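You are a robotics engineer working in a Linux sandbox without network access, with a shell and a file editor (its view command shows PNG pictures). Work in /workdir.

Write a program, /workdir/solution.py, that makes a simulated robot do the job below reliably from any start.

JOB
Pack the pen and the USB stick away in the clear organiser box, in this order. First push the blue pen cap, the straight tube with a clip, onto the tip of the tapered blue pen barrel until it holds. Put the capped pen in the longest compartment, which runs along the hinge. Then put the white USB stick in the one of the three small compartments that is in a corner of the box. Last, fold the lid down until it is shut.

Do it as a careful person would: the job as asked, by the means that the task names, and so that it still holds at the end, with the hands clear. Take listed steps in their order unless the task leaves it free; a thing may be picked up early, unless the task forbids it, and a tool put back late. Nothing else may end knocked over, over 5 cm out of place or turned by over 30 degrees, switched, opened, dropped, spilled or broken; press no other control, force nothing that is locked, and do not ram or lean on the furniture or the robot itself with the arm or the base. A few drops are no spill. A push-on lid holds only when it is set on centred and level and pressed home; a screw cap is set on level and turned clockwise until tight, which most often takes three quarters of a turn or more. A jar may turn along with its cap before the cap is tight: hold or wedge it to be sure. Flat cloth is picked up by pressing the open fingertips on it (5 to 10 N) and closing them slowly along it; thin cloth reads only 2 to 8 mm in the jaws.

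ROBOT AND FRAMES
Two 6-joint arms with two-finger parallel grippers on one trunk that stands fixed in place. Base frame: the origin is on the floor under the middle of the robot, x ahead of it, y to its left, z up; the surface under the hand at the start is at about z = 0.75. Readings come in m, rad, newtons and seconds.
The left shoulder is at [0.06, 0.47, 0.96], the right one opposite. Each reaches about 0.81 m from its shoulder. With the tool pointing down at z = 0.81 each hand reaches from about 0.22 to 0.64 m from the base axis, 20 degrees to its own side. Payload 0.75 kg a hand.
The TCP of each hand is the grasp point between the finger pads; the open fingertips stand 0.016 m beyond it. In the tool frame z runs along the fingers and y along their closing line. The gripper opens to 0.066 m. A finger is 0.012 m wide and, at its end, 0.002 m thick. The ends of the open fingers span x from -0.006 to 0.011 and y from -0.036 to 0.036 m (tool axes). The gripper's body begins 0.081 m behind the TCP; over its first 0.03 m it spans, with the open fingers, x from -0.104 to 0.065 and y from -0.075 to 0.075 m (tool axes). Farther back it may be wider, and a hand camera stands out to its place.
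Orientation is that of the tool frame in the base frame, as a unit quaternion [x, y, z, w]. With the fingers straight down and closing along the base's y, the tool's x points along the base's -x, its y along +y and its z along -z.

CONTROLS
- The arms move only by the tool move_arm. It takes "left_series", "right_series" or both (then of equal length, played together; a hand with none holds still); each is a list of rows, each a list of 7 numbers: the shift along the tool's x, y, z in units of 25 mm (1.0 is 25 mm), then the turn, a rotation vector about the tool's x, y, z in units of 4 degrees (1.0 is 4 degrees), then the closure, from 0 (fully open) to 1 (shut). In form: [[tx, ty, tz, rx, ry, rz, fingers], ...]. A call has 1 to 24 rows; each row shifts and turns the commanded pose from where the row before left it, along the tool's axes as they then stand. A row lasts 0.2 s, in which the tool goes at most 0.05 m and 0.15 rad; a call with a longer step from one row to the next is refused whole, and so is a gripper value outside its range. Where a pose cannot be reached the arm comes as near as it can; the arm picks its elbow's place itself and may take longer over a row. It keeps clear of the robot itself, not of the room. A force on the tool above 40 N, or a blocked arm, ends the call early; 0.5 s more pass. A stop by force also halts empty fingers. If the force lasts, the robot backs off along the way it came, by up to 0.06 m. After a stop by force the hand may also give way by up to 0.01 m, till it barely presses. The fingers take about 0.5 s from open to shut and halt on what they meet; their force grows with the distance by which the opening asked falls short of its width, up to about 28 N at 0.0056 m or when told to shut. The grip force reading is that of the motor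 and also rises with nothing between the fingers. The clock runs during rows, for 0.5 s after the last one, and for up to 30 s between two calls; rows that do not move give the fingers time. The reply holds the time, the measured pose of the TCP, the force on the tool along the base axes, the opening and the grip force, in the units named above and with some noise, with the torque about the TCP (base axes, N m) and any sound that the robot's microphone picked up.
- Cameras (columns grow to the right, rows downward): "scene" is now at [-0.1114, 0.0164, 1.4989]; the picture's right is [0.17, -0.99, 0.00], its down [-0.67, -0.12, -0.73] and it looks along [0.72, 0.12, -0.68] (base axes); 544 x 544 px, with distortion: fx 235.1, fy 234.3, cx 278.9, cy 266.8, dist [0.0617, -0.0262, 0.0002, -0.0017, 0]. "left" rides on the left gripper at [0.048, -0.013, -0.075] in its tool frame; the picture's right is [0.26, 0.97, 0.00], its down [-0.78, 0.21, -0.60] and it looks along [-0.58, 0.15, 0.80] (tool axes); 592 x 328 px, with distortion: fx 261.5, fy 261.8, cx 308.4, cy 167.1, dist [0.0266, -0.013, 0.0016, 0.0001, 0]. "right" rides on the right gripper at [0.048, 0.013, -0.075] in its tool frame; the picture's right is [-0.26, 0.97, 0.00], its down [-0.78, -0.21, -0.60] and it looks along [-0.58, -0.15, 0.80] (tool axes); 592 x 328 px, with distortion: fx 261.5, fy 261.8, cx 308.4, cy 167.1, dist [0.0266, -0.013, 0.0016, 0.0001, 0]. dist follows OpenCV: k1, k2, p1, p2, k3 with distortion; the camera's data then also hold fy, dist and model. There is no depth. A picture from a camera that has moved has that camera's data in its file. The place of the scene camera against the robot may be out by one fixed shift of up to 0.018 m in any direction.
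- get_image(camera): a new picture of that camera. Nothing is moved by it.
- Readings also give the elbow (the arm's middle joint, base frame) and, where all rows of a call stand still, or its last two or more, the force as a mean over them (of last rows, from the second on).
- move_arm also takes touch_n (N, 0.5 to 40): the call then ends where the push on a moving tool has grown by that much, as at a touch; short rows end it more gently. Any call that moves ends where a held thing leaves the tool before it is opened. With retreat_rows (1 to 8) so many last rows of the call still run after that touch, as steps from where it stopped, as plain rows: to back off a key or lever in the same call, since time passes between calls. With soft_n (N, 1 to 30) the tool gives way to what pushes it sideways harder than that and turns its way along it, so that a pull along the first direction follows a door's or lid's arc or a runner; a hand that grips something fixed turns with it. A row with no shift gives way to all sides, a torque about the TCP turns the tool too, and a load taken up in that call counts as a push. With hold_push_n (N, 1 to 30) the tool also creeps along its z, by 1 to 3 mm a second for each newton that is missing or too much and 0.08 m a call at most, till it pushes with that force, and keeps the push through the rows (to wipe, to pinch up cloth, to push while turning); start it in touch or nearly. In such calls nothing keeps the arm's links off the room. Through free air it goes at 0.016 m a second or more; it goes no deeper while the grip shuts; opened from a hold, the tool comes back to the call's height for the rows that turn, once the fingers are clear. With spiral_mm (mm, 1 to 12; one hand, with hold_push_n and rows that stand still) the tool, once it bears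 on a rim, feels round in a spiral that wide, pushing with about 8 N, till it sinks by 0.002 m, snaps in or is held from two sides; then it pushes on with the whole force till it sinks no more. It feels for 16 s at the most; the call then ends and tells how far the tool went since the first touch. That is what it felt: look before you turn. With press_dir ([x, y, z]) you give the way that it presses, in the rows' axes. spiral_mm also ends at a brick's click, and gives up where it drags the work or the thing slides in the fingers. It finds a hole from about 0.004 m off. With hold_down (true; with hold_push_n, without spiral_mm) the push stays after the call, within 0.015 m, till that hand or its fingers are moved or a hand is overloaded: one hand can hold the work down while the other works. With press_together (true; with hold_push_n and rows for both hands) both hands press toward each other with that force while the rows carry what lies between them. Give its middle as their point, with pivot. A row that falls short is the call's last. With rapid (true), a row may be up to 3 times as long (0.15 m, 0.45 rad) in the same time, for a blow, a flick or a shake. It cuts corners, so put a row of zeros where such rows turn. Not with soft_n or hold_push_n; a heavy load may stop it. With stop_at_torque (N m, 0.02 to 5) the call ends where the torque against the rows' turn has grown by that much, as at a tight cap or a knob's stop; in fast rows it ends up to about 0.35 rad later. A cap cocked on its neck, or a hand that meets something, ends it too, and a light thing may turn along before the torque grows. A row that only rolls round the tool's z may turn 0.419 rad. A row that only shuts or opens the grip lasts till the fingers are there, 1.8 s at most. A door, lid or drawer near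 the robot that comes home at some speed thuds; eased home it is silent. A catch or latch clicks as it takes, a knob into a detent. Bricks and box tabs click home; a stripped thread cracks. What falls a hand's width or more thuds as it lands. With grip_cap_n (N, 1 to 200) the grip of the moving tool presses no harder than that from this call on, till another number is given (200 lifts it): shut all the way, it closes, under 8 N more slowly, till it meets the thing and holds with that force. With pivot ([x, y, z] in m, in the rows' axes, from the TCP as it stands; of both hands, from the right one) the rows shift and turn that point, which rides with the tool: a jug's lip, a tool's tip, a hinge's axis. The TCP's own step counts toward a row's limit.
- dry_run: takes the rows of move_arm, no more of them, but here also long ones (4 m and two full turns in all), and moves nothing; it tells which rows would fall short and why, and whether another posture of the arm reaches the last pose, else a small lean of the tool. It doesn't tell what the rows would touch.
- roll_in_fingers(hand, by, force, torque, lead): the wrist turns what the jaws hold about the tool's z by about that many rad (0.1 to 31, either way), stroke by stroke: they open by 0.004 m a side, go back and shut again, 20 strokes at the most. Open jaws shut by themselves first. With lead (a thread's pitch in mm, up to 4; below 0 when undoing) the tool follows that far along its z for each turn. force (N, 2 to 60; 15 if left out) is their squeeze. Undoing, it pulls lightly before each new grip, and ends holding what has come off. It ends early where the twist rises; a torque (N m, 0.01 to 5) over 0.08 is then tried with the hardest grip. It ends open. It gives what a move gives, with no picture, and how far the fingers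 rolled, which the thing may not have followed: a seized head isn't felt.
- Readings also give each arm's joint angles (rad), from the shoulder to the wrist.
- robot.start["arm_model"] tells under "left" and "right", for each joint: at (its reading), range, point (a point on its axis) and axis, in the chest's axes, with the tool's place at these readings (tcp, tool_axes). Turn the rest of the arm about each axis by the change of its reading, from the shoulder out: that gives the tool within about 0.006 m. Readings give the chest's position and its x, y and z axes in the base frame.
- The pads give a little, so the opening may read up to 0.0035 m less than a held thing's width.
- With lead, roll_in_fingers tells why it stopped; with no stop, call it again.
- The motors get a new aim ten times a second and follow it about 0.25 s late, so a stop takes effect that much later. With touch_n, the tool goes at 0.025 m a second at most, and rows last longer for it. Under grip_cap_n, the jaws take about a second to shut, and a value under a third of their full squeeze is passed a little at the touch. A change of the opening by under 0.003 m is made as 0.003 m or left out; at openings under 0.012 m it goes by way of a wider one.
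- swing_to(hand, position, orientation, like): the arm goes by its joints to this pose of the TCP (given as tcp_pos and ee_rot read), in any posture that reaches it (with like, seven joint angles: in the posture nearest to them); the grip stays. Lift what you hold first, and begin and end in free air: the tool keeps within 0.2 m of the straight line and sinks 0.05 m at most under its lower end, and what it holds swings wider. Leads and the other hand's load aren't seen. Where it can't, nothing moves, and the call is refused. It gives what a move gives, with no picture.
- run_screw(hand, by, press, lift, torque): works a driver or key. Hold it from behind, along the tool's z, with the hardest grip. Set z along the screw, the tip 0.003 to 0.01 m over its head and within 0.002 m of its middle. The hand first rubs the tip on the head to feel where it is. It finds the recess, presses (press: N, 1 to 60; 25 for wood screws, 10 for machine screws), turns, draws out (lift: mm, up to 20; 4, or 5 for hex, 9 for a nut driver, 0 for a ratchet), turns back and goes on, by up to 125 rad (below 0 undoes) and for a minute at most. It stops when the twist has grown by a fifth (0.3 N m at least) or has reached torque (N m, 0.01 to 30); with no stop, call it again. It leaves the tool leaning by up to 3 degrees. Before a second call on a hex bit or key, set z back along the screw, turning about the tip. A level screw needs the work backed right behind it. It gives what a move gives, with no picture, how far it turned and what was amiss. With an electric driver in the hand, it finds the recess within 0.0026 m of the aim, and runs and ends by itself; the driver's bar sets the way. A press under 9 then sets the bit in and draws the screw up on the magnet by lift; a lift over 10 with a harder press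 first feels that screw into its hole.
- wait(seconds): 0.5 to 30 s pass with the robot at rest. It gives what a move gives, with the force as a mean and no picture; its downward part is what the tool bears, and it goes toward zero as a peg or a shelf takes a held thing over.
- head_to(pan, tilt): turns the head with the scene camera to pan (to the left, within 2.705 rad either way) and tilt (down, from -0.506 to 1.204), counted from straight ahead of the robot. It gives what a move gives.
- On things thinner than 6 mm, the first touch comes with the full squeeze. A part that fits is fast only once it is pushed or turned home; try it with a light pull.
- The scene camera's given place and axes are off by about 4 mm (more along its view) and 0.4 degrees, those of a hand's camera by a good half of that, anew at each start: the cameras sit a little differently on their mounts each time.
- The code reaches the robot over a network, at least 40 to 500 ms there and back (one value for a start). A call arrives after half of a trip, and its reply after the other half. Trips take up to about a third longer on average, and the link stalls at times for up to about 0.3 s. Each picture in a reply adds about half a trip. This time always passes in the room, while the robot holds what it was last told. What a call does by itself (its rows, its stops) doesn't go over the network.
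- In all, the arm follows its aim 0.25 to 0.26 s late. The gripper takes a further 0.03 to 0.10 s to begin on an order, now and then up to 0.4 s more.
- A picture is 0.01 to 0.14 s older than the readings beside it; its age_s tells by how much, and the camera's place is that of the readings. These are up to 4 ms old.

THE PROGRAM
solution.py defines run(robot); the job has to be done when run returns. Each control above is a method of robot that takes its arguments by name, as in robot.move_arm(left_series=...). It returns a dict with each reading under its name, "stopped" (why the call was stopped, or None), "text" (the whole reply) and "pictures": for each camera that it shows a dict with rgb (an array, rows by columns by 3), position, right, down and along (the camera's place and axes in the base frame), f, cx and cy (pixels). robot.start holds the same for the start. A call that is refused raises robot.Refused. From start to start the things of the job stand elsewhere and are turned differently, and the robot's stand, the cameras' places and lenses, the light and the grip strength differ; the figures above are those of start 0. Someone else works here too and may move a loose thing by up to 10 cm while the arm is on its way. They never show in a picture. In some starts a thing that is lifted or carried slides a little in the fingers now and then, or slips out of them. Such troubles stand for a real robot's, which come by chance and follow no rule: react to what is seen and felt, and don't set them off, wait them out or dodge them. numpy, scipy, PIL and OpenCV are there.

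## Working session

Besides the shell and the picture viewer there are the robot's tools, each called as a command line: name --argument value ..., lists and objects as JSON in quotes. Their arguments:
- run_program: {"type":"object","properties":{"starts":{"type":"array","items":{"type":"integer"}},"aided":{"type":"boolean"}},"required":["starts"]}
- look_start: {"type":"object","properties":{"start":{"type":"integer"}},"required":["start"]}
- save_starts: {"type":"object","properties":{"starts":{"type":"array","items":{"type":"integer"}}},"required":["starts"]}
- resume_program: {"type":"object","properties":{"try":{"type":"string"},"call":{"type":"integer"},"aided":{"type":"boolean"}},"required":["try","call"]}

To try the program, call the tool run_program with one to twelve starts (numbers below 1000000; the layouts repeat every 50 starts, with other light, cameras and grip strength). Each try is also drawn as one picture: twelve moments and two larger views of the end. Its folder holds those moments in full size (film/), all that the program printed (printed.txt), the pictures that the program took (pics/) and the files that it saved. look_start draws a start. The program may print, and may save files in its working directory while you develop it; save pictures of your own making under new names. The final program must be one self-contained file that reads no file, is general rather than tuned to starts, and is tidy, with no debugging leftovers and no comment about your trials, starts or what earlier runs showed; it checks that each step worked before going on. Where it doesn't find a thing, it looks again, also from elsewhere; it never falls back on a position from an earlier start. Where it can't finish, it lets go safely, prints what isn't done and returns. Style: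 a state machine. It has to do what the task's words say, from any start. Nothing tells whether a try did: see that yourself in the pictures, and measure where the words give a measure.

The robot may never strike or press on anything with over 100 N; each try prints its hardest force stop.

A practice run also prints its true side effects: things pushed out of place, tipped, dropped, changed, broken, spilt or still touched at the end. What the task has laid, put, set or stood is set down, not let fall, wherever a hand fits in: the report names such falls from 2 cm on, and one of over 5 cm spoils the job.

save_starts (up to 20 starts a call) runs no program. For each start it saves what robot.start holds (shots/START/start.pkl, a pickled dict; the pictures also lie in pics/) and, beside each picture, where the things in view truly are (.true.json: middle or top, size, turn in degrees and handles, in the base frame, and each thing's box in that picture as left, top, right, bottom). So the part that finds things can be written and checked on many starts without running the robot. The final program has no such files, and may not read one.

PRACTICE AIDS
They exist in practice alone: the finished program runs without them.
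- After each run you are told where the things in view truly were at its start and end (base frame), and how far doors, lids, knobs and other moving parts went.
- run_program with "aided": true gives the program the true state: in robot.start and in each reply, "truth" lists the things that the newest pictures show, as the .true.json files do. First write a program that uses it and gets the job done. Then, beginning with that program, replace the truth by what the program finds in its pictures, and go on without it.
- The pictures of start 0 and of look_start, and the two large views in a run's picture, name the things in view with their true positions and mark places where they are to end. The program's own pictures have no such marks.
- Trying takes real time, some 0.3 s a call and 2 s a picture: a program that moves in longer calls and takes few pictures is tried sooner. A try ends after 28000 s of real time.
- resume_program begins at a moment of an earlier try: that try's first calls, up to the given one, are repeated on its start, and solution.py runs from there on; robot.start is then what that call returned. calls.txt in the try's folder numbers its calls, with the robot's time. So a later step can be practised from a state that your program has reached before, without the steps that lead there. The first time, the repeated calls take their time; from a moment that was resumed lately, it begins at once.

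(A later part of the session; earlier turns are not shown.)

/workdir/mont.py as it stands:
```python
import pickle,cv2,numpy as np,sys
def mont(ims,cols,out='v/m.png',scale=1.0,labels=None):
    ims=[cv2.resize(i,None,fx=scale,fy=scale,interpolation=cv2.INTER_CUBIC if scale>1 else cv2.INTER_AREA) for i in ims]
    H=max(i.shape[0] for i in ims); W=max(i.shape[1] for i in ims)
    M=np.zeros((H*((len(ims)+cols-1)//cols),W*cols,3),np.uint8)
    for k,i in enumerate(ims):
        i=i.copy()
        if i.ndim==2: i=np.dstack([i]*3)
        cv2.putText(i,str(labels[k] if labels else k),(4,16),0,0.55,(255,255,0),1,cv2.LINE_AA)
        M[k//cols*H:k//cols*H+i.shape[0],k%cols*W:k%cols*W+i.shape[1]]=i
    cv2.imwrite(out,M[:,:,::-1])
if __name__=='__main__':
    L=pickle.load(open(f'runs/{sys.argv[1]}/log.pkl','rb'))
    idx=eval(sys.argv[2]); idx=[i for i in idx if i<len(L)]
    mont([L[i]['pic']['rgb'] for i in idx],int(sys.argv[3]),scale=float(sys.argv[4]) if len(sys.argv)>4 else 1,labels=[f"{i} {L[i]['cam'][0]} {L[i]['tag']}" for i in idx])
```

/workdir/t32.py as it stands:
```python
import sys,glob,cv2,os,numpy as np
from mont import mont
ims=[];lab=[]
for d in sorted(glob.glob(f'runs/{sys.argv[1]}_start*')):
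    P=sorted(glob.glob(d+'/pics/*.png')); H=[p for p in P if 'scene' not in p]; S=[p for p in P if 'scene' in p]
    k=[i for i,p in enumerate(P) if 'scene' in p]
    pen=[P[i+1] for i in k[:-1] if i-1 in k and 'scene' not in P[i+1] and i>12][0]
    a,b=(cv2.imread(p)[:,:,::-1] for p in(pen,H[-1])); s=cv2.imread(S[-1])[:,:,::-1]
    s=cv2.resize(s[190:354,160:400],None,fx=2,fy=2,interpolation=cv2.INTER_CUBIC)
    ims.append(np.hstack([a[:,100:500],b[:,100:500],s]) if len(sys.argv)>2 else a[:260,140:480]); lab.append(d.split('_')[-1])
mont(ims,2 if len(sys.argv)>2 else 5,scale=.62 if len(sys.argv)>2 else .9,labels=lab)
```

run_program --starts '[269063,376894,706098,795992,644040,789191,227526,436533,273136,467535,453808,358971]'

```text
start 269063: the program ran to its end; ended at 278 s after 139 calls; force stops 0; side effects: none; picture: runs/038_start269063/film.png
truly, at the start (base frame, m): pen barrel middle [0.29, -0.05, 0.756], turned -90.0 degrees; organiser's long back compartment top [0.504, -0.032, 0.752], turned -90.0 degrees; wide USB stick middle [0.355, -0.309, 0.755], turned -40.0 degrees; organiser's right small compartment top [0.411, -0.106, 0.752], turned -90.0 degrees; organiser lid middle [0.564, 0.02, 0.904], turned to 86.0 degrees (shut 0.0, open 191.0); organiser latch middle [0.543, 0.02, 1.01], turned to 26.0 degrees (shut 0.0, open 80.0); pen cap middle [0.259, 0.1, 0.758], turned -90.0 degrees; organiser box middle [0.457, 0.02, 0.777], turned -90.0 degrees
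truly, at the end (base frame, m): pen barrel middle [0.534, -0.092, 0.759], turned -179.0 degrees; organiser's long back compartment top [0.505, -0.033, 0.752], turned -90.0 degrees; wide USB stick middle [0.416, -0.113, 0.757], turned -89.0 degrees; organiser's right small compartment top [0.411, -0.107, 0.752], turned -90.0 degrees; organiser lid middle [0.461, 0.019, 0.813], turned to -0.0 degrees (shut 0.0, open 191.0); organiser latch middle [0.354, 0.019, 0.8], turned to 26.0 degrees (shut 0.0, open 80.0); organiser box middle [0.458, 0.019, 0.777], turned -90.0 degrees
truly, parts that move: organiser lid turns from 0 (shut) to 191 (open) degrees: 86 at the start, -0 to 86.1 on the way, -0 at the end; organiser latch turns from 0 (shut) to 80 (open) degrees: 26 at the start, 26 to 26 on the way, 26 at the end
Next: measure the box.
Next: pick up the cap.
Next: pick up the barrel.
Next: push the cap onto the barrel.
Next: put the pen in the long compartment.
Next: pick up the USB stick.
Next: put the USB stick in the corner compartment.
Next: fold the lid down.
Next: make sure that the lid is shut.
Done: the capped pen and the USB stick are in their compartments and the lid is shut.

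start 376894: the program ran to its end; ended at 267 s after 143 calls; force stops 0; side effects: none; picture: runs/038_start376894/film.png
truly, at the start (base frame, m): pen barrel middle [0.29, 0.0, 0.756], turned -90.0 degrees; organiser's long back compartment top [0.504, 0.018, 0.752], turned -90.0 degrees; wide USB stick middle [0.286, -0.136, 0.755], turned 11.0 degrees; organiser's right small compartment top [0.411, -0.056, 0.752], turned -90.0 degrees; organiser lid middle [0.564, 0.07, 0.904], turned to 86.0 degrees (shut 0.0, open 191.0); organiser latch middle [0.543, 0.07, 1.01], turned to 26.0 degrees (shut 0.0, open 80.0); pen cap middle [0.259, 0.15, 0.758], turned -90.0 degrees; organiser box middle [0.457, 0.07, 0.777], turned -90.0 degrees
truly, at the end (base frame, m): pen barrel middle [0.535, -0.04, 0.759], turned -179.0 degrees; organiser's long back compartment top [0.505, 0.017, 0.752], turned -90.0 degrees; wide USB stick middle [0.418, -0.064, 0.757], turned 92.0 degrees; organiser lid middle [0.46, 0.069, 0.813], turned to -0.0 degrees (shut 0.0, open 191.0); organiser box middle [0.458, 0.069, 0.777], turned -90.0 degrees
truly, parts that move: organiser lid turns from 0 (shut) to 191 (open) degrees: 86 at the start, -0 to 86 on the way, -0 at the end; organiser latch turns from 0 (shut) to 80 (open) degrees: 26 at the start, 26 to 26 on the way, 26 at the end
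Next: measure the box.
Next: pick up the cap.
Next: pick up the barrel.
Next: push the cap onto the barrel.
Next: put the pen in the long compartment.
Next: pick up the USB stick.
Next: put the USB stick in the corner compartment.
Next: fold the lid down.
Next: make sure that the lid is shut.
Done: the capped pen and the USB stick are in their compartments and the lid is shut.

start 706098: the program ran to its end; ended at 255 s after 161 calls; force stops 0; side effects: none; picture: runs/038_start706098/film.png
truly, at the start (base frame, m): pen barrel middle [0.29, 0.05, 0.756], turned -90.0 degrees; organiser's long back compartment top [0.504, 0.068, 0.752], turned -90.0 degrees; wide USB stick middle [0.35, -0.18, 0.755], turned 113.0 degrees; organiser's right small compartment top [0.411, -0.006, 0.752], turned -90.0 degrees; organiser lid middle [0.564, 0.12, 0.904], turned to 86.0 degrees (shut 0.0, open 191.0); organiser latch middle [0.543, 0.12, 1.01], turned to 26.0 degrees (shut 0.0, open 80.0); pen cap middle [0.259, 0.2, 0.758], turned -90.0 degrees; organiser box middle [0.457, 0.12, 0.777], turned -90.0 degrees
truly, at the end (base frame, m): pen barrel middle [0.545, 0.125, 0.759], turned 180.0 degrees; organiser's long back compartment top [0.506, 0.067, 0.752], turned -90.0 degrees; wide USB stick middle [0.413, -0.011, 0.757], turned 89.0 degrees; organiser's right small compartment top [0.412, -0.008, 0.752], turned -90.0 degrees; organiser lid middle [0.461, 0.119, 0.813], turned to -0.0 degrees (shut 0.0, open 191.0); organiser box middle [0.458, 0.119, 0.777], turned -90.0 degrees
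truly, parts that move: organiser lid turns from 0 (shut) to 191 (open) degrees: 86 at the start, -0 to 86 on the way, -0 at the end; organiser latch turns from 0 (shut) to 80 (open) degrees: 26 at the start, 26 to 26 on the way, 26 at the end
Next: measure the box.
Next: pick up the cap.
Next: pick up the barrel.
Next: push the cap onto the barrel.
Next: put the pen in the long compartment.
Next: pick up the USB stick.
Setback: the fingers missed the USB stick.
Next: pick up the USB stick.
Next: put the USB stick in the corner compartment.
Next: fold the lid down.
Next: make sure that the lid is shut.
Done: the capped pen and the USB stick are in their compartments and the lid is shut.

start 795992: the program ran to its end; ended at 235 s after 143 calls; force stops 0; side effects: none; picture: runs/038_start795992/film.png
truly, at the start (base frame, m): pen barrel middle [0.29, 0.05, 0.756], turned -90.0 degrees; organiser's long back compartment top [0.504, 0.068, 0.752], turned -90.0 degrees; wide USB stick middle [0.383, -0.204, 0.755], turned -127.0 degrees; organiser's right small compartment top [0.411, -0.006, 0.752], turned -90.0 degrees; organiser lid middle [0.564, 0.12, 0.904], turned to 86.0 degrees (shut 0.0, open 191.0); organiser latch middle [0.543, 0.12, 1.01], turned to 26.0 degrees (shut 0.0, open 80.0); pen cap middle [0.259, 0.2, 0.758], turned -90.0 degrees; organiser box middle [0.457, 0.12, 0.777], turned -90.0 degrees
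truly, at the end (base frame, m): pen barrel middle [0.535, 0.127, 0.759], turned -177.0 degrees; organiser's long back compartment top [0.505, 0.067, 0.752], turned -90.0 degrees; wide USB stick middle [0.416, -0.011, 0.757], turned -88.0 degrees; organiser's right small compartment top [0.411, -0.007, 0.752], turned -90.0 degrees; organiser lid middle [0.461, 0.119, 0.813], turned to -0.0 degrees (shut 0.0, open 191.0); organiser latch middle [0.354, 0.119, 0.8], turned to 26.0 degrees (shut 0.0, open 80.0); organiser box middle [0.458, 0.119, 0.777], turned -90.0 degrees; pen cap middle [0.537, 0.083, 0.76], turned 3.0 degrees
truly, parts that move: organiser lid turns from 0 (shut) to 191 (open) degrees: 86 at the start, -0 to 86.1 on the way, -0 at the end; organiser latch turns from 0 (shut) to 80 (open) degrees: 26 at the start, 26 to 26 on the way, 26 at the end
Next: measure the box.
Next: pick up the cap.
Next: pick up the barrel.
Next: push the cap onto the barrel.
Next: put the pen in the long compartment.
Next: pick up the USB stick.
Next: put the USB stick in the corner compartment.
Next: fold the lid down.
Next: make sure that the lid is shut.
Done: the capped pen and the USB stick are in their compartments and the lid is shut.

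start 644040: the program ran to its end; ended at 216 s after 136 calls; force stops 0; side effects: none; picture: runs/038_start644040/film.png
truly, at the start (base frame, m): pen barrel middle [0.29, 0.0, 0.756], turned -90.0 degrees; organiser's long back compartment top [0.504, 0.018, 0.752], turned -90.0 degrees; wide USB stick middle [0.372, -0.179, 0.755], turned 18.0 degrees; organiser's right small compartment top [0.411, -0.056, 0.752], turned -90.0 degrees; organiser lid middle [0.564, 0.07, 0.904], turned to 86.0 degrees (shut 0.0, open 191.0); organiser latch middle [0.543, 0.07, 1.01], turned to 26.0 degrees (shut 0.0, open 80.0); pen cap middle [0.259, 0.15, 0.758], turned -90.0 degrees; organiser box middle [0.457, 0.07, 0.777], turned -90.0 degrees
truly, at the end (base frame, m): pen barrel middle [0.544, 0.074, 0.759], turned -180.0 degrees; organiser's long back compartment top [0.505, 0.017, 0.752], turned -90.0 degrees; wide USB stick middle [0.413, -0.061, 0.757], turned 92.0 degrees; organiser's right small compartment top [0.411, -0.057, 0.752], turned -90.0 degrees; organiser lid middle [0.46, 0.069, 0.813], turned to -0.0 degrees (shut 0.0, open 191.0); organiser latch middle [0.354, 0.069, 0.8], turned to 26.0 degrees (shut 0.0, open 80.0); organiser box middle [0.458, 0.069, 0.777], turned -90.0 degrees
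truly, parts that move: organiser lid turns from 0 (shut) to 191 (open) degrees: 86 at the start, -0 to 86 on the way, -0 at the end; organiser latch turns from 0 (shut) to 80 (open) degrees: 26 at the start, 26 to 26 on the way, 26 at the end
Next: measure the box.
Next: pick up the cap.
Next: pick up the barrel.
Next: push the cap onto the barrel.
Next: put the pen in the long compartment.
Next: pick up the USB stick.
Next: put the USB stick in the corner compartment.
Next: fold the lid down.
Next: make sure that the lid is shut.
Done: the capped pen and the USB stick are in their compartments and the lid is shut.

start 789191: the program ran to its end; ended at 222 s after 139 calls; force stops 0; side effects: none; picture: runs/038_start789191/film.png
truly, at the start (base frame, m): pen barrel middle [0.34, -0.05, 0.756], turned -90.0 degrees; organiser's long back compartment top [0.554, -0.032, 0.752], turned -90.0 degrees; wide USB stick middle [0.267, -0.216, 0.755], turned 87.0 degrees; organiser's right small compartment top [0.461, -0.106, 0.752], turned -90.0 degrees; organiser lid middle [0.614, 0.02, 0.904], turned to 86.0 degrees (shut 0.0, open 191.0); organiser latch middle [0.593, 0.02, 1.01], turned to 26.0 degrees (shut 0.0, open 80.0); pen cap middle [0.309, 0.1, 0.758], turned -90.0 degrees; organiser box middle [0.507, 0.02, 0.777], turned -90.0 degrees
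truly, at the end (base frame, m): pen barrel middle [0.576, -0.089, 0.759], turned -180.0 degrees; organiser's long back compartment top [0.555, -0.033, 0.752], turned -90.0 degrees; wide USB stick middle [0.467, -0.11, 0.757], turned 90.0 degrees; organiser's right small compartment top [0.461, -0.107, 0.752], turned -90.0 degrees; organiser lid middle [0.51, 0.019, 0.813], turned to -0.0 degrees (shut 0.0, open 191.0)
truly, parts that move: organiser lid turns from 0 (shut) to 191 (open) degrees: 86 at the start, -0 to 86 on the way, -0 at the end; organiser latch turns from 0 (shut) to 80 (open) degrees: 26 at the start, 26 to 26 on the way, 26 at the end
Next: measure the box.
Next: pick up the cap.
Next: pick up the barrel.
Next: push the cap onto the barrel.
Next: put the pen in the long compartment.
Next: pick up the USB stick.
Next: put the USB stick in the corner compartment.
Next: fold the lid down.
Next: make sure that the lid is shut.
Done: the capped pen and the USB stick are in their compartments and the lid is shut.

start 227526: the program ran to its end; ended at 265 s after 140 calls; force stops 0; side effects: none; picture: runs/038_start227526/film.png
truly, at the start (base frame, m): pen barrel middle [0.29, -0.05, 0.756], turned -90.0 degrees; organiser's long back compartment top [0.504, -0.032, 0.752], turned -90.0 degrees; wide USB stick middle [0.249, -0.316, 0.755], turned 150.0 degrees; organiser's right small compartment top [0.411, -0.106, 0.752], turned -90.0 degrees; organiser lid middle [0.564, 0.02, 0.904], turned to 86.0 degrees (shut 0.0, open 191.0); organiser latch middle [0.543, 0.02, 1.01], turned to 26.0 degrees (shut 0.0, open 80.0); pen cap middle [0.259, 0.1, 0.758], turned -90.0 degrees; organiser box middle [0.457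, 0.02, 0.777], turned -90.0 degrees
truly, at the end (base frame, m): pen barrel middle [0.534, -0.094, 0.759], turned 178.0 degrees; organiser's long back compartment top [0.507, -0.035, 0.752], turned -90.0 degrees; wide USB stick middle [0.416, -0.111, 0.757], turned 90.0 degrees; organiser's right small compartment top [0.413, -0.11, 0.752], turned -90.0 degrees; organiser lid middle [0.462, 0.017, 0.813], turned to -0.0 degrees (shut 0.0, open 191.0); organiser box middle [0.459, 0.017, 0.777], turned -90.0 degrees; white lobby remote middle [0.55, 0.5, 0.759], turned -90.0 degrees
truly, parts that move: organiser lid turns from 0 (shut) to 191 (open) degrees: 86 at the start, -0 to 86 on the way, -0 at the end; organiser latch turns from 0 (shut) to 80 (open) degrees: 26 at the start, 26 to 26 on the way, 26 at the end
Next: measure the box.
Next: pick up the cap.
Next: pick up the barrel.
Next: push the cap onto the barrel.
Next: put the pen in the long compartment.
Next: pick up the USB stick.
Next: put the USB stick in the corner compartment.
Next: fold the lid down.
Next: make sure that the lid is shut.
Done: the capped pen and the USB stick are in their compartments and the lid is shut.

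start 436533: the program ran to its end; ended at 239 s after 138 calls; force stops 0; side effects: none; picture: runs/038_start436533/film.png
truly, at the start (base frame, m): pen barrel middle [0.29, -0.05, 0.756], turned -90.0 degrees; organiser's long back compartment top [0.504, -0.032, 0.752], turned -90.0 degrees; wide USB stick middle [0.26, -0.246, 0.755], turned 164.0 degrees; organiser's right small compartment top [0.411, -0.106, 0.752], turned -90.0 degrees; organiser lid middle [0.564, 0.02, 0.904], turned to 86.0 degrees (shut 0.0, open 191.0); organiser latch middle [0.543, 0.02, 1.01], turned to 26.0 degrees (shut 0.0, open 80.0); pen cap middle [0.259, 0.1, 0.758], turned -90.0 degrees; organiser box middle [0.457, 0.02, 0.777], turned -90.0 degrees
truly, at the end (base frame, m): pen barrel middle [0.527, -0.095, 0.759], turned 178.0 degrees; organiser's long back compartment top [0.506, -0.033, 0.752], turned -90.0 degrees; wide USB stick middle [0.415, -0.103, 0.757], turned 89.0 degrees; organiser's right small compartment top [0.412, -0.108, 0.752], turned -90.0 degrees; organiser lid middle [0.461, 0.018, 0.813], turned to -0.0 degrees (shut 0.0, open 191.0); organiser box middle [0.458, 0.018, 0.777], turned -90.0 degrees
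truly, parts that move: organiser lid turns from 0 (shut) to 191 (open) degrees: 86 at the start, -0 to 86 on the way, -0 at the end; organiser latch turns from 0 (shut) to 80 (open) degrees: 26 at the start, 26 to 26 on the way, 26 at the end
Next: measure the box.
Next: pick up the cap.
Next: pick up the barrel.
Next: push the cap onto the barrel.
Next: put the pen in the long compartment.
Next: pick up the USB stick.
Next: put the USB stick in the corner compartment.
Next: fold the lid down.
Next: make sure that the lid is shut.
Done: the capped pen and the USB stick are in their compartments and the lid is shut.

start 273136: the program ran to its end; ended at 238 s after 145 calls; force stops 0; side effects: none; picture: runs/038_start273136/film.png
truly, at the start (base frame, m): pen barrel middle [0.29, 0.05, 0.756], turned -90.0 degrees; organiser's long back compartment top [0.504, 0.068, 0.752], turned -90.0 degrees; wide USB stick middle [0.468, -0.114, 0.755], turned 124.0 degrees; organiser's right small compartment top [0.411, -0.006, 0.752], turned -90.0 degrees; organiser lid middle [0.564, 0.12, 0.904], turned to 86.0 degrees (shut 0.0, open 191.0); organiser latch middle [0.543, 0.12, 1.01], turned to 26.0 degrees (shut 0.0, open 80.0); pen cap middle [0.259, 0.2, 0.758], turned -90.0 degrees; organiser box middle [0.457, 0.12, 0.777], turned -90.0 degrees
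truly, at the end (base frame, m): pen barrel middle [0.534, 0.128, 0.759], turned -175.0 degrees; organiser's long back compartment top [0.505, 0.067, 0.752], turned -90.0 degrees; wide USB stick middle [0.415, -0.011, 0.757], turned 89.0 degrees; organiser's right small compartment top [0.412, -0.007, 0.752], turned -90.0 degrees; organiser lid middle [0.461, 0.119, 0.813], turned to -0.0 degrees (shut 0.0, open 191.0); organiser latch middle [0.354, 0.119, 0.8], turned to 26.0 degrees (shut 0.0, open 80.0); organiser box middle [0.458, 0.119, 0.777], turned -90.0 degrees
truly, parts that move: organiser lid turns from 0 (shut) to 191 (open) degrees: 86 at the start, -0 to 86.2 on the way, -0 at the end; organiser latch turns from 0 (shut) to 80 (open) degrees: 26 at the start, 26 to 26 on the way, 26 at the end
Next: measure the box.
Next: pick up the cap.
Next: pick up the barrel.
Next: push the cap onto the barrel.
Next: put the pen in the long compartment.
Next: pick up the USB stick.
Next: put the USB stick in the corner compartment.
Next: fold the lid down.
Next: make sure that the lid is shut.
Done: the capped pen and the USB stick are in their compartments and the lid is shut.

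start 467535: the program ran to its end; ended at 252 s after 149 calls; force stops 0; side effects: none; picture: runs/038_start467535/film.png
truly, at the start (base frame, m): pen barrel middle [0.29, 0.0, 0.756], turned -90.0 degrees; organiser's long back compartment top [0.504, 0.018, 0.752], turned -90.0 degrees; wide USB stick middle [0.373, -0.141, 0.755], turned -31.0 degrees; organiser's right small compartment top [0.411, -0.056, 0.752], turned -90.0 degrees; organiser lid middle [0.564, 0.07, 0.904], turned to 86.0 degrees (shut 0.0, open 191.0); organiser latch middle [0.543, 0.07, 1.01], turned to 26.0 degrees (shut 0.0, open 80.0); pen cap middle [0.259, 0.15, 0.758], turned -90.0 degrees; organiser box middle [0.457, 0.07, 0.777], turned -90.0 degrees
truly, at the end (base frame, m): pen barrel middle [0.542, -0.043, 0.759], turned -178.0 degrees; organiser's long back compartment top [0.506, 0.017, 0.752], turned -90.0 degrees; wide USB stick middle [0.418, -0.063, 0.757], turned -92.0 degrees; organiser's right small compartment top [0.412, -0.058, 0.752], turned -90.0 degrees; organiser lid middle [0.461, 0.069, 0.813], turned to -0.0 degrees (shut 0.0, open 191.0); organiser latch middle [0.354, 0.069, 0.8], turned to 26.0 degrees (shut 0.0, open 80.0); organiser box middle [0.459, 0.069, 0.777], turned -90.0 degrees
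truly, parts that move: organiser lid turns from 0 (shut) to 191 (open) degrees: 86 at the start, -0 to 86 on the way, -0 at the end; organiser latch turns from 0 (shut) to 80 (open) degrees: 26 at the start, 26 to 26 on the way, 26 at the end
Next: measure the box.
Next: pick up the cap.
Next: pick up the barrel.
Next: push the cap onto the barrel.
Next: put the pen in the long compartment.
Next: pick up the USB stick.
Setback: the USB stick is no longer where it was.
Next: pick up the USB stick.
Next: put the USB stick in the corner compartment.
Next: fold the lid down.
Next: make sure that the lid is shut.
Done: the capped pen and the USB stick are in their compartments and the lid is shut.

start 453808: the program ran to its end; ended at 226 s after 139 calls; force stops 0; side effects: none; picture: runs/038_start453808/film.png
truly, at the start (base frame, m): pen barrel middle [0.34, -0.05, 0.756], turned -90.0 degrees; organiser's long back compartment top [0.554, -0.032, 0.752], turned -90.0 degrees; wide USB stick middle [0.261, -0.222, 0.755], turned -25.0 degrees; organiser's right small compartment top [0.461, -0.106, 0.752], turned -90.0 degrees; organiser lid middle [0.614, 0.02, 0.904], turned to 86.0 degrees (shut 0.0, open 191.0); organiser latch middle [0.593, 0.02, 1.01], turned to 26.0 degrees (shut 0.0, open 80.0); pen cap middle [0.309, 0.1, 0.758], turned -90.0 degrees; organiser box middle [0.507, 0.02, 0.777], turned -90.0 degrees
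truly, at the end (base frame, m): pen barrel middle [0.585, -0.092, 0.759], turned -178.0 degrees; organiser's long back compartment top [0.556, -0.034, 0.752], turned -90.0 degrees; wide USB stick middle [0.463, -0.114, 0.757], turned -92.0 degrees; organiser's right small compartment top [0.462, -0.108, 0.752], turned -90.0 degrees; organiser lid middle [0.512, 0.018, 0.813], turned to -0.0 degrees (shut 0.0, open 191.0); organiser latch middle [0.405, 0.018, 0.8], turned to 26.0 degrees (shut 0.0, open 80.0)
truly, parts that move: organiser lid turns from 0 (shut) to 191 (open) degrees: 86 at the start, -0 to 86 on the way, -0 at the end; organiser latch turns from 0 (shut) to 80 (open) degrees: 26 at the start, 26 to 26 on the way, 26 at the end
Next: measure the box.
Next: pick up the cap.
Next: pick up the barrel.
Next: push the cap onto the barrel.
Next: put the pen in the long compartment.
Next: pick up the USB stick.
Next: put the USB stick in the corner compartment.
Next: fold the lid down.
Next: make sure that the lid is shut.
Done: the capped pen and the USB stick are in their compartments and the lid is shut.

start 358971: the program ran to its end; ended at 237 s after 139 calls; force stops 0; side effects: none; picture: runs/038_start358971/film.png
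truly, at the start (base frame, m): pen barrel middle [0.29, 0.0, 0.756], turned -90.0 degrees; organiser's long back compartment top [0.504, 0.018, 0.752], turned -90.0 degrees; wide USB stick middle [0.417, -0.296, 0.755], turned 132.0 degrees; organiser's right small compartment top [0.411, -0.056, 0.752], turned -90.0 degrees; organiser lid middle [0.564, 0.07, 0.904], turned to 86.0 degrees (shut 0.0, open 191.0); organiser latch middle [0.543, 0.07, 1.01], turned to 26.0 degrees (shut 0.0, open 80.0); pen cap middle [0.259, 0.15, 0.758], turned -90.0 degrees; organiser box middle [0.457, 0.07, 0.777], turned -90.0 degrees
truly, at the end (base frame, m): pen barrel middle [0.539, -0.043, 0.759], turned -179.0 degrees; organiser's long back compartment top [0.506, 0.016, 0.752], turned -90.0 degrees; wide USB stick middle [0.416, -0.06, 0.757], turned 90.0 degrees; organiser's right small compartment top [0.412, -0.058, 0.752], turned -90.0 degrees; organiser lid middle [0.461, 0.068, 0.813], turned to -0.0 degrees (shut 0.0, open 191.0); organiser box middle [0.459, 0.068, 0.777], turned -90.0 degrees
truly, parts that move: organiser lid turns from 0 (shut) to 191 (open) degrees: 86 at the start, -0 to 86 on the way, -0 at the end; organiser latch turns from 0 (shut) to 80 (open) degrees: 26 at the start, 26 to 26 on the way, 26 at the end
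Next: measure the box.
Next: pick up the cap.
Next: pick up the barrel.
Next: push the cap onto the barrel.
Next: put the pen in the long compartment.
Next: pick up the USB stick.
Next: put the USB stick in the corner compartment.
Next: fold the lid down.
Next: make sure that the lid is shut.
Done: the capped pen and the USB stick are in their compartments and the lid is shut.
```

```bash
cd /workdir && python3 t32.py 038 all
```

```text
(no output)
```

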